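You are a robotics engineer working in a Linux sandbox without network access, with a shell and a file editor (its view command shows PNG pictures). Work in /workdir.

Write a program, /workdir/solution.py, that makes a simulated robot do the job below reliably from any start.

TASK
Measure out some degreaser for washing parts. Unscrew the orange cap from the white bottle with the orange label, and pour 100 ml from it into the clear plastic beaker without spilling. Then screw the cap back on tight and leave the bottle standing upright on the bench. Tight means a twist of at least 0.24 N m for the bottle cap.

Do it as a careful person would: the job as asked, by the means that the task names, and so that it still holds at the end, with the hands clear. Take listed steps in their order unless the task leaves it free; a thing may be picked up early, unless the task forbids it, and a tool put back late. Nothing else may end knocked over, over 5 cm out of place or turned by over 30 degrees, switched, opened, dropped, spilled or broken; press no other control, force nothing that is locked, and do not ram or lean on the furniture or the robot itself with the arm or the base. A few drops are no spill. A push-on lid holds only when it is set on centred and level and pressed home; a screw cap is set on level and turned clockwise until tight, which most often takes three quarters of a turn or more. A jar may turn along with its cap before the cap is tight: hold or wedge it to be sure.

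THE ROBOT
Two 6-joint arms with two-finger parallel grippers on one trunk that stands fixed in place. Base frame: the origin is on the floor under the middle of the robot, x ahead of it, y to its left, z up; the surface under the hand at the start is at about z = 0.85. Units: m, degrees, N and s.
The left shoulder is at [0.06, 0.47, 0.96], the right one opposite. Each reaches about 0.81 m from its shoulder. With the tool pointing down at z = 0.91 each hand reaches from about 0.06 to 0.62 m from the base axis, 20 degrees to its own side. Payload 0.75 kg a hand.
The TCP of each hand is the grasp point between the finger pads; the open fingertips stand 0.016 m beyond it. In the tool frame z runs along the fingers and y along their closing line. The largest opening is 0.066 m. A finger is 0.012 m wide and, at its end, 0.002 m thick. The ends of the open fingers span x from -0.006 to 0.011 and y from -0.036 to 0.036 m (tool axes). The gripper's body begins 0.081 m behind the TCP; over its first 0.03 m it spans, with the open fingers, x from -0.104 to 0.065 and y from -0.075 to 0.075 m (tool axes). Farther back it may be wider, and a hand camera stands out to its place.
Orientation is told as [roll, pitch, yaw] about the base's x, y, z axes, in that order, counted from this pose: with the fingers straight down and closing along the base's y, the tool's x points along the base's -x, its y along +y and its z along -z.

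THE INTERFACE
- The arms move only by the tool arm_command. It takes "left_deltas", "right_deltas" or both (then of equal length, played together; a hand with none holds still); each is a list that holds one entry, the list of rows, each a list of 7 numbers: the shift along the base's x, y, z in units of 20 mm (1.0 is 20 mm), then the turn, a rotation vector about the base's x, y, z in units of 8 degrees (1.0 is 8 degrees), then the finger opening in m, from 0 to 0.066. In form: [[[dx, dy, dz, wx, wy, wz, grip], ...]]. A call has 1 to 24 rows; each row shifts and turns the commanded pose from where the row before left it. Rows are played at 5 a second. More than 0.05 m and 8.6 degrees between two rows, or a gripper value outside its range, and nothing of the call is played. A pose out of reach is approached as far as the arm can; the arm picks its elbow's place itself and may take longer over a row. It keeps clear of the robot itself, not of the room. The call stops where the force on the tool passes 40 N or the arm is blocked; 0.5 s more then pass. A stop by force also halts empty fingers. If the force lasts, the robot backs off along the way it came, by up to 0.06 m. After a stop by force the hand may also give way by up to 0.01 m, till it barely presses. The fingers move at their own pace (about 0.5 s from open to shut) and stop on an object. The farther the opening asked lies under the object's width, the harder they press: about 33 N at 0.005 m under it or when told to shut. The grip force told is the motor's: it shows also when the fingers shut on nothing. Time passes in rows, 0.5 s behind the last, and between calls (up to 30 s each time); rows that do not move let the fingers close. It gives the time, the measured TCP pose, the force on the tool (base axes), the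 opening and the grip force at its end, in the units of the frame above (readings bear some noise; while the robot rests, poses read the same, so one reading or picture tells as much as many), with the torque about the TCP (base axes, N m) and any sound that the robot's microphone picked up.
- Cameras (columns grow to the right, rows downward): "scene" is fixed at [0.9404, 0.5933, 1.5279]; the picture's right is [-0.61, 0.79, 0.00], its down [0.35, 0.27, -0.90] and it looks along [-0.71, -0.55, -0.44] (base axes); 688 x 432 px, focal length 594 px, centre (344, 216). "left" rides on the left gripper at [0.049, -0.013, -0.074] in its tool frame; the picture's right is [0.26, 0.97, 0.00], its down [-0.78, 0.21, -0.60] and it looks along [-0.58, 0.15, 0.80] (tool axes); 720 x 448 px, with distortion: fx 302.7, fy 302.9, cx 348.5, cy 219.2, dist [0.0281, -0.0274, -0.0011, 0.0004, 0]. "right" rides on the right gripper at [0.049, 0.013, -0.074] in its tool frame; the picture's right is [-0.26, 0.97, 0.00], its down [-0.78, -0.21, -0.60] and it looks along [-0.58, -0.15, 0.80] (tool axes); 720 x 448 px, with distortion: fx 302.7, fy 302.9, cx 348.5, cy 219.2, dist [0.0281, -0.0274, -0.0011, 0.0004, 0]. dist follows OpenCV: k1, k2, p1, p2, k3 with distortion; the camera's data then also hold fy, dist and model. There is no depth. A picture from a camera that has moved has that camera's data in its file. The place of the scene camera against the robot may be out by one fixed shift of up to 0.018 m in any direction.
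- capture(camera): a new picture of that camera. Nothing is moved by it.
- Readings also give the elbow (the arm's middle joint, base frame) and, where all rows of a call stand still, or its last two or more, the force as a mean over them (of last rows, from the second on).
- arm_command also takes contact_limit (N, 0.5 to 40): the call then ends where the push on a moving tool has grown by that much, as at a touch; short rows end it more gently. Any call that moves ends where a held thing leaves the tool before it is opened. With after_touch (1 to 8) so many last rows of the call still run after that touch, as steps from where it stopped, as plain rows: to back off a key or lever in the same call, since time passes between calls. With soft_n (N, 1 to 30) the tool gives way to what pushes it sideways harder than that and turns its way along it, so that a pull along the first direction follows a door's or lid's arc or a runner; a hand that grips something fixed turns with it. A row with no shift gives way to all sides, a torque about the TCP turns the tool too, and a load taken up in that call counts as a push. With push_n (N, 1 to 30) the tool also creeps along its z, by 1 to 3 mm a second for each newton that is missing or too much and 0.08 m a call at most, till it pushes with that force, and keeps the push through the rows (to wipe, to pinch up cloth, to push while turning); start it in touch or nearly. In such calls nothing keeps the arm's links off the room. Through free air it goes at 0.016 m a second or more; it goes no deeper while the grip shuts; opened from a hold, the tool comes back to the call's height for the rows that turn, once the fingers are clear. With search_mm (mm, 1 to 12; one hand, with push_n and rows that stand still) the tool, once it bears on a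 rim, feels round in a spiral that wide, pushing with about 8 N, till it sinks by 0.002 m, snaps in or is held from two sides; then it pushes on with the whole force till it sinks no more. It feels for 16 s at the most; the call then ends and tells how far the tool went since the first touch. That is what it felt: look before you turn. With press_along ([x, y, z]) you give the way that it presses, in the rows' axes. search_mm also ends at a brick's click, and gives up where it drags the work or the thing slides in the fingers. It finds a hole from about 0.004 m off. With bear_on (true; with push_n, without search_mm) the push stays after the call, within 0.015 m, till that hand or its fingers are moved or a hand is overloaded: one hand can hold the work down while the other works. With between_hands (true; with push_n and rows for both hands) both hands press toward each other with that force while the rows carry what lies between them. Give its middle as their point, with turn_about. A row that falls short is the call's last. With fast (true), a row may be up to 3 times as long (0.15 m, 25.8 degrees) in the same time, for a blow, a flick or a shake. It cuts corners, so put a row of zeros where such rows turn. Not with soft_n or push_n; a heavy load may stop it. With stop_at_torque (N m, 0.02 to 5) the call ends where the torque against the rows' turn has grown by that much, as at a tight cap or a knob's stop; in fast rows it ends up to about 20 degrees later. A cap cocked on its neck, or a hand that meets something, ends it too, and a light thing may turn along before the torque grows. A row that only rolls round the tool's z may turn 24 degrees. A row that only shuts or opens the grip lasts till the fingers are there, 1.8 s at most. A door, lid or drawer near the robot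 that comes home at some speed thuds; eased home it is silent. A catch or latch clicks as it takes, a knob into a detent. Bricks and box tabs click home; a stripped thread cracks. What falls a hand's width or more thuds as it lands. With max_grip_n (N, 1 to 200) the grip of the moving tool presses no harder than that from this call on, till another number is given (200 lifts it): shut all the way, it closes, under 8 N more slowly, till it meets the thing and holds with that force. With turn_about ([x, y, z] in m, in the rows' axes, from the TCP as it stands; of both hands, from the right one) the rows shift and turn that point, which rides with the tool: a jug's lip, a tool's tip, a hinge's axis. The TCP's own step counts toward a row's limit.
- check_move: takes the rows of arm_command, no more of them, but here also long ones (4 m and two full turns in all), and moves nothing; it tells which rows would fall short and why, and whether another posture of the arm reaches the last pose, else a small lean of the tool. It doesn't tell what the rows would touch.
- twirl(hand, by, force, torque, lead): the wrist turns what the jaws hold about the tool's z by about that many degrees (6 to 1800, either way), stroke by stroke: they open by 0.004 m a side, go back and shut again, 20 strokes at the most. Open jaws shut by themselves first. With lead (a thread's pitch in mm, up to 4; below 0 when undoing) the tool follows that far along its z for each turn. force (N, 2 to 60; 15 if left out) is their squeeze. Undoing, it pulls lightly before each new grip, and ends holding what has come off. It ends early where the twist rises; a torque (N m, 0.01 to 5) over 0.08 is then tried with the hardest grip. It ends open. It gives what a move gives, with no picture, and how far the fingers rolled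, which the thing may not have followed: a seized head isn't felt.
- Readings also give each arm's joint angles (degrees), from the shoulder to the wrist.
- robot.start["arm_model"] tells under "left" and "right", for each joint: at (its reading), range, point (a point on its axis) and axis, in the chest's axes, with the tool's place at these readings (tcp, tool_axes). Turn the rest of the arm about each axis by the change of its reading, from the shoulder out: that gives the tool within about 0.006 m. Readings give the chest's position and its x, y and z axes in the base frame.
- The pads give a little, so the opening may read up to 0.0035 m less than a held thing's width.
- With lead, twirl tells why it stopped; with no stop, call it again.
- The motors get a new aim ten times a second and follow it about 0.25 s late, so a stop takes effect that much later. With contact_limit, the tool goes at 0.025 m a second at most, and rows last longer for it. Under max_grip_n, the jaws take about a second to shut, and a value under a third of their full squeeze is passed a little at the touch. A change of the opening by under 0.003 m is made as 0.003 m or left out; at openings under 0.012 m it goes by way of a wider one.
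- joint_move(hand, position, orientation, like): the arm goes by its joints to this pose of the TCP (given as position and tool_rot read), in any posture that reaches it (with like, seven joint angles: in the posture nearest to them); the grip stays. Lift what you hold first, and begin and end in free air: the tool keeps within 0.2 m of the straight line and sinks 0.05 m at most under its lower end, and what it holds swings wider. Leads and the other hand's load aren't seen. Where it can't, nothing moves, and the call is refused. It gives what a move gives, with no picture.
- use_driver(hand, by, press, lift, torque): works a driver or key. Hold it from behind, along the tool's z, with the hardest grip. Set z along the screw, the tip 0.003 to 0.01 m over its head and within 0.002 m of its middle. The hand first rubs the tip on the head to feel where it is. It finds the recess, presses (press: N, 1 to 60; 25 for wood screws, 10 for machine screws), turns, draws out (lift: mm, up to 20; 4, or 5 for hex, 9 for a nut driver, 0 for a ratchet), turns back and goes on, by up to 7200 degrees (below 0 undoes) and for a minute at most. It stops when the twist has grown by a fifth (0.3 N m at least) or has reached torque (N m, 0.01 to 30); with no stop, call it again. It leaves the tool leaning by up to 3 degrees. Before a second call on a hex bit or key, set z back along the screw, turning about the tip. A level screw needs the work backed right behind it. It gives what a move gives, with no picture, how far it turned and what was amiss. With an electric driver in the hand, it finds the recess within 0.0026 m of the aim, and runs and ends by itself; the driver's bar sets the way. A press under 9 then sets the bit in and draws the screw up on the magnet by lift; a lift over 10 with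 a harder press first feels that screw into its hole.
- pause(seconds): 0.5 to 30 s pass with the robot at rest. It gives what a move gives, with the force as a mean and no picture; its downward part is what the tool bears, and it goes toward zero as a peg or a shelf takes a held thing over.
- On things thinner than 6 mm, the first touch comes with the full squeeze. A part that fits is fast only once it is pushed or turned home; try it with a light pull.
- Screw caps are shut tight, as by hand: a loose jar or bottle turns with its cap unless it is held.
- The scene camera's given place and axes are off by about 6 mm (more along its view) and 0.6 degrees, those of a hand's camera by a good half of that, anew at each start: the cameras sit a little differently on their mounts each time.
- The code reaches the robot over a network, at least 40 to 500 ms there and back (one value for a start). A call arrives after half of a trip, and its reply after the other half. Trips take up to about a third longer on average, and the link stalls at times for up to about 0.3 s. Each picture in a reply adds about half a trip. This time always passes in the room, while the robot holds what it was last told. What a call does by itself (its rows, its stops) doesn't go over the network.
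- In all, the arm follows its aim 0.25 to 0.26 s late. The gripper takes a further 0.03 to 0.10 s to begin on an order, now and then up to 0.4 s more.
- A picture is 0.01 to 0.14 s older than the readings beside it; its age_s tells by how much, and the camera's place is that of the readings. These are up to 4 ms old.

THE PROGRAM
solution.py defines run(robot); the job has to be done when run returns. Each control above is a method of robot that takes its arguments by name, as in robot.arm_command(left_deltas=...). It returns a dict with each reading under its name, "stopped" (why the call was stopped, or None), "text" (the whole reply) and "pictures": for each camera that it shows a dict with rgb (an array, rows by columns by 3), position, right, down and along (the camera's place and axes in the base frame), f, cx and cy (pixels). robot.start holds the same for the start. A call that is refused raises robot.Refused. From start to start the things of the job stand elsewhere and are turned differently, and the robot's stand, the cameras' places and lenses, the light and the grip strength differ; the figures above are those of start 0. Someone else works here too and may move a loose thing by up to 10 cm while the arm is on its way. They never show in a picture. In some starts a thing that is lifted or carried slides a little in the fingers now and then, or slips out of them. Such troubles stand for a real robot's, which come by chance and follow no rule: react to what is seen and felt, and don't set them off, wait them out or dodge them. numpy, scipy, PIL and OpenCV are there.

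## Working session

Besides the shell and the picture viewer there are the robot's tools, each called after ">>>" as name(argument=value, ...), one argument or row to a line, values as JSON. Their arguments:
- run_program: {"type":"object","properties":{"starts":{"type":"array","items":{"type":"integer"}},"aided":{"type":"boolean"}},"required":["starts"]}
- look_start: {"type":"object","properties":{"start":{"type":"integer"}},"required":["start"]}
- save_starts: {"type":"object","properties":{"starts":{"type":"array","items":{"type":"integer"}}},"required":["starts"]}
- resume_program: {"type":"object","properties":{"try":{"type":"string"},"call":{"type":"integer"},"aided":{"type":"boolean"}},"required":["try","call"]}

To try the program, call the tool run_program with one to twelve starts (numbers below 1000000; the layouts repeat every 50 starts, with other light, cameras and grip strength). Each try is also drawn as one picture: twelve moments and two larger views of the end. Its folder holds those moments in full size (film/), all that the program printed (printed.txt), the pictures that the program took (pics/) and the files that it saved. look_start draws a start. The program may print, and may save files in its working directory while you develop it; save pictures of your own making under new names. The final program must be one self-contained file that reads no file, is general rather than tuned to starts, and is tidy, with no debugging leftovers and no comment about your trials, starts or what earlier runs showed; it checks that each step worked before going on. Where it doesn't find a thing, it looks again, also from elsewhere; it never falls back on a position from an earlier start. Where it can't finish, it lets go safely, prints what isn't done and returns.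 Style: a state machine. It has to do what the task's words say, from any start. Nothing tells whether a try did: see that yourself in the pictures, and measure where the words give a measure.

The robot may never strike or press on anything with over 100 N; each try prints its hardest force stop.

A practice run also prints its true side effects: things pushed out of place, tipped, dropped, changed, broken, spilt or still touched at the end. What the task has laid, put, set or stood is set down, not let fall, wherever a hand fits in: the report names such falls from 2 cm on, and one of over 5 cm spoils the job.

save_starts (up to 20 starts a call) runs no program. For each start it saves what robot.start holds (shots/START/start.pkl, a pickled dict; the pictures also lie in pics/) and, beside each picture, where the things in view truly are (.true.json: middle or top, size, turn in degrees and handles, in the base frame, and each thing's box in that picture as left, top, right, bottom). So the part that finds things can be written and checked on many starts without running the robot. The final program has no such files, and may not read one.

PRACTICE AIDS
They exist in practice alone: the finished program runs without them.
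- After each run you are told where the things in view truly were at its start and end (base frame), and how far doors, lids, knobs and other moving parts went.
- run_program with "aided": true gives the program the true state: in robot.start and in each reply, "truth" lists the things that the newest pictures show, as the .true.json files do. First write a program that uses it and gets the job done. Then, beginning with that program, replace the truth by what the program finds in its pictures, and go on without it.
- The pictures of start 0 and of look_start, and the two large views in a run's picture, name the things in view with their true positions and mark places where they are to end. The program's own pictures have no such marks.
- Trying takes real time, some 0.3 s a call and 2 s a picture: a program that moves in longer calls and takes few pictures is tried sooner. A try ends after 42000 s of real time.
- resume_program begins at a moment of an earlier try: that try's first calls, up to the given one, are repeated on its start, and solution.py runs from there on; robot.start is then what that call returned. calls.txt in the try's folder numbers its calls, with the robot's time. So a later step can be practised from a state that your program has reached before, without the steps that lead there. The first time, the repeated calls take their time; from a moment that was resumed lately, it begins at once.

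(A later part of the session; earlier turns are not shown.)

>>> run_program(
  starts=[2,3,5,8,10,11,12,13,16,17,19,28],
  aided=true,
)

```text
start 2: the program ran to its end; ended at 319 s after 230 calls; force stops 1, the hardest at 40 N; side effects: degreaser is still touched; degreaser does not stay where it was left; picture: runs/041_start2/film.png
truly, at the start (base frame, m): degreaser bottle middle [0.408, 0.056, 0.944], turned -26.0 degrees; wash beaker middle [0.473, -0.075, 0.895], turned -170.0 degrees; bottle cap middle [0.408, 0.056, 1.033], turned -26.0 degrees; yellow harness brake connector middle [0.599, 0.189, 0.865], turned -60.0 degrees; blue-ringed harness throttle connector middle [0.609, 0.203, 0.868], turned -80.0 degrees; green harness display connector middle [0.62, 0.201, 0.876], turned -59.0 degrees; yellow-ringed harness brake connector middle [0.607, 0.228, 0.864], turned -121.0 degrees; wiring harness middle [0.595, 0.239, 0.857], turned 163.0 degrees; harness branch middle [0.629, 0.249, 0.869]; harness branch middle [0.632, 0.244, 0.865]; harness branch middle [0.633, 0.247, 0.858]; harness cable middle [0.64, 0.218, 0.859]
truly, at the end (base frame, m): degreaser bottle middle [0.344, 0.077, 1.017], turned -4.0 degrees; wash beaker middle [0.473, -0.075, 0.895], turned -170.0 degrees; bottle cap middle [0.402, 0.295, 0.858], turned 179.0 degrees; right brake handle middle [0.663, 0.105, 0.862], turned to -0.0 degrees (shut 0.0, open 22.0); left brake handle middle [0.683, -0.013, 0.862], turned to -0.0 degrees (shut 0.0, open 22.0); brake lever lead middle [0.699, 0.058, 0.855]; left brake lever middle [0.702, 0.052, 0.865], turned -90.0 degrees; left brake plug middle [0.718, 0.076, 0.854], turned 26.0 degrees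; right brake lever middle [0.725, 0.13, 0.865], turned -90.0 degrees; right barrel adjuster middle [0.728, 0.177, 0.865], turned to 0.0 degrees (shut 0.0, open 1800.0); brake lever lead middle [0.743, 0.122, 0.855]; left barrel adjuster middle [0.752, 0.062, 0.865], turned to 0.0 degrees (shut 0.0, open 1800.0)
truly, parts that move: left brake handle turns from 0 (shut) to 22 (open) degrees: -0 at the start, -0 to -0 on the way, -0 at the end; right brake handle turns from 0 (shut) to 22 (open) degrees: -0 at the start, -0 to -0 on the way, -0 at the end; right barrel adjuster turns from 0 (shut) to 1800 (open) degrees: 0 at the start, 0 to 0 on the way, 0 at the end; left barrel adjuster turns from 0 (shut) to 1800 (open) degrees: 0 at the start, 0 to 0 on the way, 0 at the end
44 the bottle has slid in the fingers
63 straddle: the right hand does not see the bottle
160 the bottle has slid in the fingers
197 straddle: the right hand does not see the bottle
199 straddle: the right hand does not see the bottle
201 straddle: the right hand does not see the bottle
203 straddle: the right hand does not see the bottle
206 straddle: the right hand does not see the bottle
208 straddle: the right hand does not see the bottle
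210 straddle: the right hand does not see the bottle
212 straddle: the right hand does not see the bottle
214 straddle: the right hand does not see the bottle
230 Not done: the dose is not poured (about 0 ml are in the beaker); the cap is not screwed back on tight; the bottle was not seen standing free

start 3: the program ran to its end; ended at 778 s after 584 calls; force stops 0; side effects: wash jar tipped; spilled 37 ml or g; wash jar was pushed out of place; wash jar is still touched; something was spilt; picture: runs/041_start3/film.png
truly, at the start (base frame, m): degreaser bottle middle [0.497, 0.041, 0.944], turned -64.0 degrees; wash beaker middle [0.523, -0.265, 0.895], turned -128.0 degrees; bottle cap middle [0.497, 0.041, 1.033], turned -64.0 degrees; handlebar display middle [0.483, 0.9, 0.865], turned -90.0 degrees
truly, at the end (base frame, m): degreaser bottle middle [0.384, 0.154, 0.944], turned -52.0 degrees; wash beaker middle [0.543, -0.275, 1.139], turned -116.0 degrees; lock ring middle [0.65, -0.33, 0.9], turned -90.0 degrees; nail brush middle [0.62, -0.42, 0.867], turned -5.0 degrees; bottle cap middle [0.384, 0.154, 1.037], turned -80.0 degrees; microfibre cloth middle [0.48, -0.562, 0.853], its own corners [[0.37, -0.467, 0.854], [0.384, -0.669, 0.853], [0.588, -0.657, 0.855], [0.575, -0.452, 0.856]], 100% lying open; charging plug middle [0.73, -0.553, 0.856], turned 97.0 degrees; left brake handle middle [0.733, -0.013, 0.862], turned to -0.0 degrees (shut 0.0, open 22.0); bike battery middle [0.865, -0.46, 0.895], turned -90.0 degrees
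truly, parts that move: left brake handle turns from 0 (shut) to 22 (open) degrees: -0 at the start, -0 to -0 on the way, -0 at the end; right brake handle turns from 0 (shut) to 22 (open) degrees: -0 at the start, -0 to -0 on the way, -0 at the end
125 take_aim: the left hand does not see the bottle's mouth
293 retake: the left hand does not see the cap
333 retake: the left hand does not see the cap
355 retake: the left hand does not see the cap
382 retake: the left hand does not see the cap
414 retake: the left hand does not see the cap
437 retake: the left hand does not see the cap
462 retake: the left hand does not see the cap
497 retake: the left hand does not see the cap
521 retake: the left hand does not see the cap
546 retake: the left hand does not see the cap
562 Not done: the cap is not screwed back on tight; the bottle was not seen standing free

start 5: the program ran to its end; ended at 381 s after 276 calls; force stops 7, the hardest at 40 N; side effects: none; picture: runs/041_start5/film.png
truly, at the start (base frame, m): degreaser bottle middle [0.38, 0.169, 0.944], turned 26.0 degrees; wash beaker middle [0.361, 0.015, 0.895], turned 126.0 degrees; bottle cap middle [0.38, 0.169, 1.033], turned 26.0 degrees; microfibre cloth middle [0.43, -0.512, 0.853], its own corners [[0.32, -0.417, 0.854], [0.335, -0.619, 0.853], [0.539, -0.607, 0.855], [0.526, -0.402, 0.856]], 100% lying open; nail brush middle [0.57, -0.37, 0.867], turned -5.0 degrees; yellow harness brake connector middle [0.599, 0.239, 0.865], turned -60.0 degrees; wiring harness middle [0.595, 0.289, 0.857], turned 163.0 degrees; yellow-ringed harness brake connector middle [0.607, 0.278, 0.864], turned -121.0 degrees; blue-ringed harness throttle connector middle [0.609, 0.253, 0.868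], turned -80.0 degrees; green harness display connector middle [0.62, 0.251, 0.876], turned -59.0 degrees; sponge middle [0.53, -0.68, 0.866]; harness branch middle [0.629, 0.299, 0.869]; harness branch middle [0.632, 0.294, 0.865]; harness branch middle [0.633, 0.297, 0.858]
truly, at the end (base frame, m): degreaser bottle middle [0.374, 0.176, 0.944], turned 17.0 degrees; wash beaker middle [0.361, 0.015, 0.895], turned 126.0 degrees; bottle cap middle [0.374, 0.176, 1.034], turned 93.0 degrees; right brake handle middle [0.663, 0.156, 0.862], turned to -0.0 degrees (shut 0.0, open 22.0)
truly, parts that move: right brake handle turns from 0 (shut) to 22 (open) degrees: -0 at the start, -0 to -0 on the way, -0 at the end; left brake handle turns from 0 (shut) to 22 (open) degrees: -0 at the start, -0 to -0 on the way, -0 at the end
75 carry: the right arm was stopped on its way
125 take_aim: the left hand does not see the bottle's mouth
167 carry: the right arm was stopped on its way
198 carry: the right arm was stopped on its way
224 carry: the right arm was stopped on its way
276 Not done: the dose is not poured (about 0 ml are in the beaker)

start 8: the program ran to its end; ended at 300 s after 249 calls; force stops 0; side effects: none; picture: runs/041_start8/film.png
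truly, at the start (base frame, m): degreaser bottle middle [0.487, -0.032, 0.944], turned -137.0 degrees; wash beaker middle [0.399, -0.227, 0.895], turned 59.0 degrees; bottle cap middle [0.487, -0.032, 1.033], turned -137.0 degrees; test lead plug middle [0.541, 0.516, 0.855], turned 96.0 degrees; lock ring middle [0.55, -0.38, 0.9], turned -90.0 degrees
truly, at the end (base frame, m): degreaser bottle middle [0.393, 0.147, 0.944], turned -93.0 degrees; wash beaker middle [0.399, -0.227, 0.895], turned 59.0 degrees; bottle cap middle [0.393, 0.147, 1.034], turned -59.0 degrees; right brake handle middle [0.613, 0.055, 0.862], turned to -0.0 degrees (shut 0.0, open 22.0); left brake handle middle [0.633, -0.062, 0.862], turned to -0.0 degrees (shut 0.0, open 22.0); right brake lever middle [0.675, 0.08, 0.865], turned -90.0 degrees
truly, parts that move: left brake handle turns from 0 (shut) to 22 (open) degrees: -0 at the start, -0 to -0 on the way, -0 at the end; left barrel adjuster turns from 0 (shut) to 1800 (open) degrees: 0 at the start, 0 to 0 on the way, 0 at the end; right brake handle turns from 0 (shut) to 22 (open) degrees: -0 at the start, -0 to -0 on the way, -0 at the end; right barrel adjuster turns from 0 (shut) to 1800 (open) degrees: 0 at the start, 0 to 0 on the way, 0 at the end
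249 Done: about 102 ml poured, cap tight, bottle standing

start 10: the program ran to its end; ended at 422 s after 346 calls; force stops 0; side effects: wash jar tipped; spilled 56 ml or g; wash jar was pushed out of place; wash jar is still touched; something was spilt; picture: runs/041_start10/film.png
truly, at the start (base frame, m): degreaser bottle middle [0.469, 0.051, 0.944], turned 75.0 degrees; wash beaker middle [0.487, -0.203, 0.895], turned -10.0 degrees; bottle cap middle [0.469, 0.051, 1.033], turned 75.0 degrees; yellow harness brake connector middle [0.599, 0.189, 0.865], turned -60.0 degrees; green harness display connector middle [0.62, 0.201, 0.876], turned -59.0 degrees
truly, at the end (base frame, m): degreaser bottle middle [0.384, 0.146, 0.944], turned 82.0 degrees; wash beaker middle [0.51, -0.207, 1.149], turned -76.0 degrees; lock ring middle [0.6, -0.33, 0.9], turned -90.0 degrees; nail brush middle [0.57, -0.42, 0.867], turned -5.0 degrees; bottle cap middle [0.384, 0.146, 1.034], turned -74.0 degrees; left brake handle middle [0.683, -0.012, 0.862], turned to -0.0 degrees (shut 0.0, open 22.0); tin lid middle [0.8, -0.33, 0.876], turned -80.0 degrees; microfibre cloth middle [0.43, -0.562, 0.853], its own corners [[0.32, -0.467, 0.854], [0.335, -0.669, 0.853], [0.539, -0.657, 0.855], [0.526, -0.452, 0.856]], 100% lying open; grease tin middle [0.8, -0.33, 0.864], turned -80.0 degrees; test lead plug middle [0.591, 0.566, 0.855], turned 96.0 degrees; left brake lever middle [0.702, 0.052, 0.865], turned -90.0 degrees
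truly, parts that move: left brake handle turns from 0 (shut) to 22 (open) degrees: -0 at the start, -0 to -0 on the way, -0 at the end; right brake handle turns from 0 (shut) to 22 (open) degrees: -0 at the start, -0 to -0 on the way, -0 at the end; right barrel adjuster turns from 0 (shut) to 1800 (open) degrees: 0 at the start, 0 to 0 on the way, 0 at the end; left barrel adjuster turns from 0 (shut) to 1800 (open) degrees: 0 at the start, 0 to 0 on the way, 0 at the end
324 Done: about 88 ml poured, cap tight, bottle standing

start 11: the program ran to its end; ended at 350 s after 275 calls; force stops 0; side effects: wash jar tipped; spilled 26 ml or g; wash jar was pushed out of place; wash jar is still touched; something was spilt; picture: runs/041_start11/film.png
truly, at the start (base frame, m): degreaser bottle middle [0.469, 0.12, 0.944], turned -27.0 degrees; wash beaker middle [0.463, -0.146, 0.895], turned -136.0 degrees; bottle cap middle [0.469, 0.12, 1.033], turned -27.0 degrees; yellow harness brake connector middle [0.599, 0.189, 0.865], turned -60.0 degrees; blue-ringed harness throttle connector middle [0.609, 0.203, 0.868], turned -80.0 degrees; wiring harness middle [0.595, 0.239, 0.857], turned 163.0 degrees; yellow-ringed harness brake connector middle [0.607, 0.228, 0.864], turned -121.0 degrees; green harness display connector middle [0.62, 0.201, 0.876], turned -59.0 degrees; harness branch middle [0.629, 0.249, 0.869]; harness branch middle [0.632, 0.244, 0.865]; harness branch middle [0.633, 0.247, 0.858]
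truly, at the end (base frame, m): degreaser bottle middle [0.404, 0.175, 0.944], turned -23.0 degrees; wash beaker middle [0.502, -0.147, 1.127], turned -136.0 degrees; lock ring middle [0.6, -0.33, 0.9], turned -90.0 degrees; bottle cap middle [0.404, 0.175, 1.034], turned 43.0 degrees; nail brush middle [0.57, -0.42, 0.867], turned -5.0 degrees; left brake handle middle [0.683, -0.013, 0.862], turned to -0.0 degrees (shut 0.0, open 22.0); left brake lever middle [0.702, 0.052, 0.865], turned -90.0 degrees; brake lever lead middle [0.699, 0.058, 0.855]; right brake handle middle [0.663, 0.105, 0.862], turned to -0.0 degrees (shut 0.0, open 22.0); test lead plug middle [0.591, 0.566, 0.855], turned 96.0 degrees; left brake plug middle [0.718, 0.076, 0.854], turned 26.0 degrees; tin lid middle [0.8, -0.33, 0.876], turned -80.0 degrees
truly, parts that move: left brake handle turns from 0 (shut) to 22 (open) degrees: -0 at the start, -0 to -0 on the way, -0 at the end; right brake handle turns from 0 (shut) to 22 (open) degrees: -0 at the start, -0 to -0 on the way, -0 at the end; left barrel adjuster turns from 0 (shut) to 1800 (open) degrees: 0 at the start, 0 to 0 on the way, 0 at the end; right barrel adjuster turns from 0 (shut) to 1800 (open) degrees: 0 at the start, 0 to 0 on the way, 0 at the end
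190 the bottle has slid in the fingers
252 Done: about 91 ml poured, cap tight, bottle standing

start 12: the program ran to its end; ended at 417 s after 331 calls; force stops 0; side effects: wash jar tipped; spilled 53 ml or g; wash jar was pushed out of place; wash jar is still touched; something was spilt; picture: runs/041_start12/film.png
truly, at the start (base frame, m): degreaser bottle middle [0.367, 0.067, 0.944], turned 31.0 degrees; wash beaker middle [0.457, -0.153, 0.895], turned -164.0 degrees; bottle cap middle [0.367, 0.067, 1.033], turned 31.0 degrees; lock ring middle [0.55, -0.28, 0.9], turned -90.0 degrees; yellow harness brake connector middle [0.549, 0.239, 0.865], turned -60.0 degrees; blue-ringed harness throttle connector middle [0.559, 0.253, 0.868], turned -80.0 degrees; green harness display connector middle [0.57, 0.251, 0.876], turned -59.0 degrees; yellow-ringed harness brake connector middle [0.557, 0.278, 0.864], turned -121.0 degrees; wiring harness middle [0.545, 0.289, 0.857], turned 163.0 degrees; right brake handle middle [0.613, 0.156, 0.862], turned to -0.0 degrees (shut 0.0, open 22.0)
truly, at the end (base frame, m): degreaser bottle middle [0.376, 0.14, 0.944], turned 41.0 degrees; wash beaker middle [0.483, -0.158, 1.142], turned 110.0 degrees; lock ring middle [0.55, -0.28, 0.9], turned -90.0 degrees; nail brush middle [0.52, -0.37, 0.867], turned -5.0 degrees; bottle cap middle [0.376, 0.14, 1.034], turned 106.0 degrees; left brake handle middle [0.633, 0.038, 0.862], turned to -0.0 degrees (shut 0.0, open 22.0); tin lid middle [0.75, -0.28, 0.876], turned -80.0 degrees; grease tin middle [0.75, -0.28, 0.864], turned -80.0 degrees; test lead plug middle [0.541, 0.616, 0.855], turned 96.0 degrees; wiring harness middle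 [0.545, 0.289, 0.857], turned 163.0 degrees; microfibre cloth middle [0.38, -0.512, 0.853], its own corners [[0.27, -0.417, 0.854], [0.285, -0.619, 0.853], [0.489, -0.607, 0.855], [0.476, -0.402, 0.856]], 100% lying open; left brake lever middle [0.652, 0.102, 0.865], turned -90.0 degrees; yellow-ringed harness brake connector middle [0.557, 0.278, 0.864], turned -121.0 degrees; harness branch middle [0.579, 0.299, 0.869]; bike battery middle [0.765, -0.41, 0.895], turned -90.0 degrees; brake lever lead middle [0.649, 0.108, 0.855]
truly, parts that move: right brake handle turns from 0 (shut) to 22 (open) degrees: -0 at the start, -0 to -0 on the way, -0 at the end; left brake handle turns from 0 (shut) to 22 (open) degrees: -0 at the start, -0 to -0 on the way, -0 at the end; left barrel adjuster turns from 0 (shut) to 1800 (open) degrees: 0 at the start, 0 to 0 on the way, 0 at the end
309 Done: about 90 ml poured, cap tight, bottle standing

start 13: the program ran to its end; ended at 358 s after 299 calls; force stops 1, the hardest at 40 N; side effects: degreaser tipped; spilled 120 ml or g; something was spilt; picture: runs/041_start13/film.png
truly, at the start (base frame, m): degreaser bottle middle [0.549, 0.072, 0.944], turned -97.0 degrees; wash beaker middle [0.447, -0.133, 0.895], turned 76.0 degrees; bottle cap middle [0.549, 0.072, 1.033], turned -97.0 degrees
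truly, at the end (base frame, m): degreaser bottle middle [1.127, 0.373, 0.034], turned 95.0 degrees; wash beaker middle [0.447, -0.133, 0.895], turned 76.0 degrees; bottle cap middle [0.404, 0.303, 0.858], turned 123.0 degrees; yellow harness brake connector middle [0.649, 0.189, 0.865], turned -60.0 degrees; blue-ringed harness throttle connector middle [0.659, 0.203, 0.868], turned -80.0 degrees; green harness display connector middle [0.67, 0.201, 0.876], turned -59.0 degrees; wiring harness middle [0.645, 0.239, 0.857], turned 163.0 degrees; yellow-ringed harness brake connector middle [0.657, 0.228, 0.864], turned -121.0 degrees; harness branch middle [0.679, 0.249, 0.869]; harness branch middle [0.682, 0.244, 0.865]; harness main connector middle [0.694, 0.188, 0.856], turned 56.0 degrees; harness cable middle [0.69, 0.219, 0.859]; harness branch middle [0.683, 0.247, 0.858]; right brake handle middle [0.713, 0.106, 0.862], turned to -0.0 degrees (shut 0.0, open 22.0); harness branch middle [0.689, 0.24, 0.859]
truly, parts that move: left brake handle turns from 0 (shut) to 22 (open) degrees: -0 at the start, -0 to -0 on the way, -0 at the end; right brake handle turns from 0 (shut) to 22 (open) degrees: -0 at the start, -0 to -0 on the way, -0 at the end
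11 fetch: the left hand does not see the cap
236 the bottle has slid in the fingers
250 the bottle has slid in the fingers
263 straddle: the right hand does not see the bottle
265 straddle: the right hand does not see the bottle
267 straddle: the right hand does not see the bottle
269 straddle: the right hand does not see the bottle
271 straddle: the right hand does not see the bottle
273 straddle: the right hand does not see the bottle
275 straddle: the right hand does not see the bottle
277 straddle: the right hand does not see the bottle
279 straddle: the right hand does not see the bottle
281 straddle: the right hand does not see the bottle
283 straddle: the right hand does not see the bottle
299 Not done: the cap is not screwed back on tight; the bottle was not seen standing free

start 16: the program ran to its end; ended at 518 s after 320 calls; force stops 0; side effects: wash jar tipped; spilled 47 ml or g; wash jar was pushed out of place; wash jar is still touched; something was spilt; picture: runs/041_start16/film.png
truly, at the start (base frame, m): degreaser bottle middle [0.405, 0.064, 0.944], turned 111.0 degrees; wash beaker middle [0.334, -0.157, 0.895], turned 106.0 degrees; bottle cap middle [0.405, 0.064, 1.033], turned 111.0 degrees; yellow harness brake connector middle [0.599, 0.139, 0.865], turned -60.0 degrees; green harness display connector middle [0.62, 0.151, 0.876], turned -59.0 degrees; yellow-ringed harness brake connector middle [0.607, 0.178, 0.864], turned -121.0 degrees; wiring harness middle [0.595, 0.189, 0.857], turned 163.0 degrees
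truly, at the end (base frame, m): degreaser bottle middle [0.396, 0.147, 0.944], turned 125.0 degrees; wash beaker middle [0.381, -0.156, 1.153], turned 83.0 degrees; bottle cap middle [0.396, 0.147, 1.034], turned -168.0 degrees; lock ring middle [0.6, -0.38, 0.9], turned -90.0 degrees; nail brush middle [0.57, -0.47, 0.867], turned -5.0 degrees
truly, parts that move: left brake handle turns from 0 (shut) to 22 (open) degrees: -0 at the start, -0 to -0 on the way, -0 at the end; right brake handle turns from 0 (shut) to 22 (open) degrees: -0 at the start, -0 to -0 on the way, -0 at the end; right barrel adjuster turns from 0 (shut) to 1800 (open) degrees: 0 at the start, 0 to 0 on the way, 0 at the end
297 Done: about 89 ml poured, cap tight, bottle standing

start 17: the program ran to its end; ended at 590 s after 530 calls; force stops 0; side effects: none; picture: runs/041_start17/film.png
truly, at the start (base frame, m): degreaser bottle middle [0.396, 0.041, 0.944], turned -104.0 degrees; wash beaker middle [0.408, -0.119, 0.895], turned -28.0 degrees; bottle cap middle [0.396, 0.041, 1.033], turned -104.0 degrees; yellow harness brake connector middle [0.599, 0.189, 0.865], turned -60.0 degrees
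truly, at the end (base frame, m): degreaser bottle middle [0.377, 0.146, 0.944], turned -64.0 degrees; wash beaker middle [0.408, -0.119, 0.895], turned -28.0 degrees; bottle cap middle [0.377, 0.146, 1.036], turned -64.0 degrees; yellow harness brake connector middle [0.599, 0.189, 0.865], turned -60.0 degrees; green harness display connector middle [0.62, 0.201, 0.876], turned -59.0 degrees; yellow-ringed harness brake connector middle [0.607, 0.228, 0.864], turned -121.0 degrees; wiring harness middle [0.595, 0.239, 0.857], turned 163.0 degrees; right brake handle middle [0.663, 0.106, 0.862], turned to -0.0 degrees (shut 0.0, open 22.0); harness main connector middle [0.644, 0.188, 0.856], turned 56.0 degrees; harness branch middle [0.629, 0.249, 0.869]; harness cable middle [0.64, 0.219, 0.859]; harness branch middle [0.632, 0.244, 0.865]; harness branch middle [0.633, 0.247, 0.858]; harness branch middle [0.639, 0.24, 0.859]; brake lever lead middle [0.699, 0.058, 0.855]; test lead plug middle [0.591, 0.566, 0.855], turned 96.0 degrees
truly, parts that move: left brake handle turns from 0 (shut) to 22 (open) degrees: -0 at the start, -0 to -0 on the way, -0 at the end; right brake handle turns from 0 (shut) to 22 (open) degrees: -0 at the start, -0 to -0 on the way, -0 at the end
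334 retake: the left hand does not see the cap
358 retake: the left hand does not see the cap
383 retake: the left hand does not see the cap
392 centre: the left hand does not see the cap
399 centre: the left hand does not see the cap
422 retake: the left hand does not see the cap
445 retake: the left hand does not see the cap
467 retake: the left hand does not see the cap
492 retake: the left hand does not see the cap
514 retake: the left hand does not see the cap
530 Not done: the cap is not screwed back on tight; the bottle was not seen standing free

start 19: the program ran to its end; ended at 384 s after 285 calls; force stops 0; side effects: wash jar tipped; spilled 56 ml or g; wash jar was pushed out of place; wash jar is still touched; something was spilt; picture: runs/041_start19/film.png
truly, at the start (base frame, m): degreaser bottle middle [0.384, 0.208, 0.944], turned -25.0 degrees; wash beaker middle [0.347, -0.159, 0.895], turned 12.0 degrees; bottle cap middle [0.384, 0.208, 1.033], turned -25.0 degrees; microfibre cloth middle [0.38, -0.512, 0.853], its own corners [[0.27, -0.417, 0.854], [0.285, -0.619, 0.853], [0.489, -0.607, 0.855], [0.476, -0.402, 0.856]], 100% lying open; wiring harness middle [0.545, 0.289, 0.857], turned 163.0 degrees; yellow-ringed harness brake connector middle [0.557, 0.278, 0.864], turned -121.0 degrees; blue-ringed harness throttle connector middle [0.559, 0.253, 0.868], turned -80.0 degrees; green harness display connector middle [0.57, 0.251, 0.876], turned -59.0 degrees; yellow harness brake connector middle [0.549, 0.239, 0.865], turned -60.0 degrees; harness branch middle [0.579, 0.299, 0.869]; harness branch middle [0.582, 0.294, 0.865]; nail brush middle [0.52, -0.37, 0.867], turned -5.0 degrees; harness branch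 middle [0.583, 0.297, 0.858]; harness branch middle [0.589, 0.29, 0.859]; harness cable middle [0.59, 0.269, 0.859]; sponge middle [0.48, -0.68, 0.866]
truly, at the end (base frame, m): degreaser bottle middle [0.372, 0.162, 0.944], turned -28.0 degrees; wash beaker middle [0.361, -0.173, 1.14], turned -56.0 degrees; lock ring middle [0.55, -0.28, 0.9], turned -90.0 degrees; bottle cap middle [0.372, 0.162, 1.034], turned 43.0 degrees; nail brush middle [0.52, -0.37, 0.867], turned -5.0 degrees; microfibre cloth middle [0.38, -0.512, 0.853], its own corners [[0.27, -0.417, 0.854], [0.285, -0.619, 0.853], [0.489, -0.607, 0.855], [0.476, -0.402, 0.856]], 100% lying open; wiring harness middle [0.545, 0.289, 0.857], turned 163.0 degrees; yellow-ringed harness brake connector middle [0.557, 0.278, 0.864], turned -121.0 degrees; harness branch middle [0.579, 0.299, 0.869]; blue-ringed harness throttle connector middle [0.559, 0.253, 0.868], turned -80.0 degrees; harness branch middle [0.582, 0.294, 0.865]; green harness display connector middle [0.57, 0.251, 0.876], turned -59.0 degrees; yellow harness brake connector middle [0.549, 0.239, 0.865], turned -60.0 degrees; harness branch middle [0.583, 0.297, 0.858]
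truly, parts that move: left brake handle turns from 0 (shut) to 22 (open) degrees: -0 at the start, -0 to -0 on the way, -0 at the end; right brake handle turns from 0 (shut) to 22 (open) degrees: -0 at the start, -0 to -0 on the way, -0 at the end
264 Done: about 90 ml poured, cap tight, bottle standing

start 28: the program ran to its end; ended at 440 s after 394 calls; force stops 0; side effects: none; picture: runs/041_start28/film.png
truly, at the start (base frame, m): degreaser bottle middle [0.495, 0.157, 0.944], turned -81.0 degrees; wash beaker middle [0.419, -0.214, 0.895], turned 112.0 degrees; microfibre cloth middle [0.48, -0.562, 0.853], its own corners [[0.37, -0.467, 0.854], [0.385, -0.669, 0.853], [0.589, -0.657, 0.855], [0.576, -0.452, 0.856]], 100% lying open; nail brush middle [0.62, -0.42, 0.867], turned -5.0 degrees; handlebar display middle [0.483, 0.9, 0.865], turned -90.0 degrees
truly, at the end (base frame, m): degreaser bottle middle [0.371, 0.164, 0.944], turned -82.0 degrees; wash beaker middle [0.419, -0.214, 0.895], turned 112.0 degrees; bottle cap middle [0.371, 0.164, 1.034], turned -107.0 degrees; yellow harness brake connector middle [0.649, 0.189, 0.865], turned -60.0 degrees; blue-ringed harness throttle connector middle [0.659, 0.203, 0.868], turned -80.0 degrees; green harness display connector middle [0.67, 0.201, 0.876], turned -59.0 degrees; yellow-ringed harness brake connector middle [0.657, 0.228, 0.864], turned -121.0 degrees; wiring harness middle [0.645, 0.239, 0.857], turned 163.0 degrees; harness branch middle [0.679, 0.249, 0.869]; harness main connector middle [0.694, 0.188, 0.856], turned 56.0 degrees; right brake handle middle [0.713, 0.106, 0.862], turned to -0.0 degrees (shut 0.0, open 22.0)
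truly, parts that move: right brake handle turns from 0 (shut) to 22 (open) degrees: -0 at the start, -0 to -0 on the way, -0 at the end; left brake handle turns from 0 (shut) to 22 (open) degrees: -0 at the start, -0 to -0 on the way, -0 at the end; right barrel adjuster turns from 0 (shut) to 1800 (open) degrees: 0 at the start, 0 to 0 on the way, 0 at the end
394 Done: about 103 ml poured, cap tight, bottle standing
```

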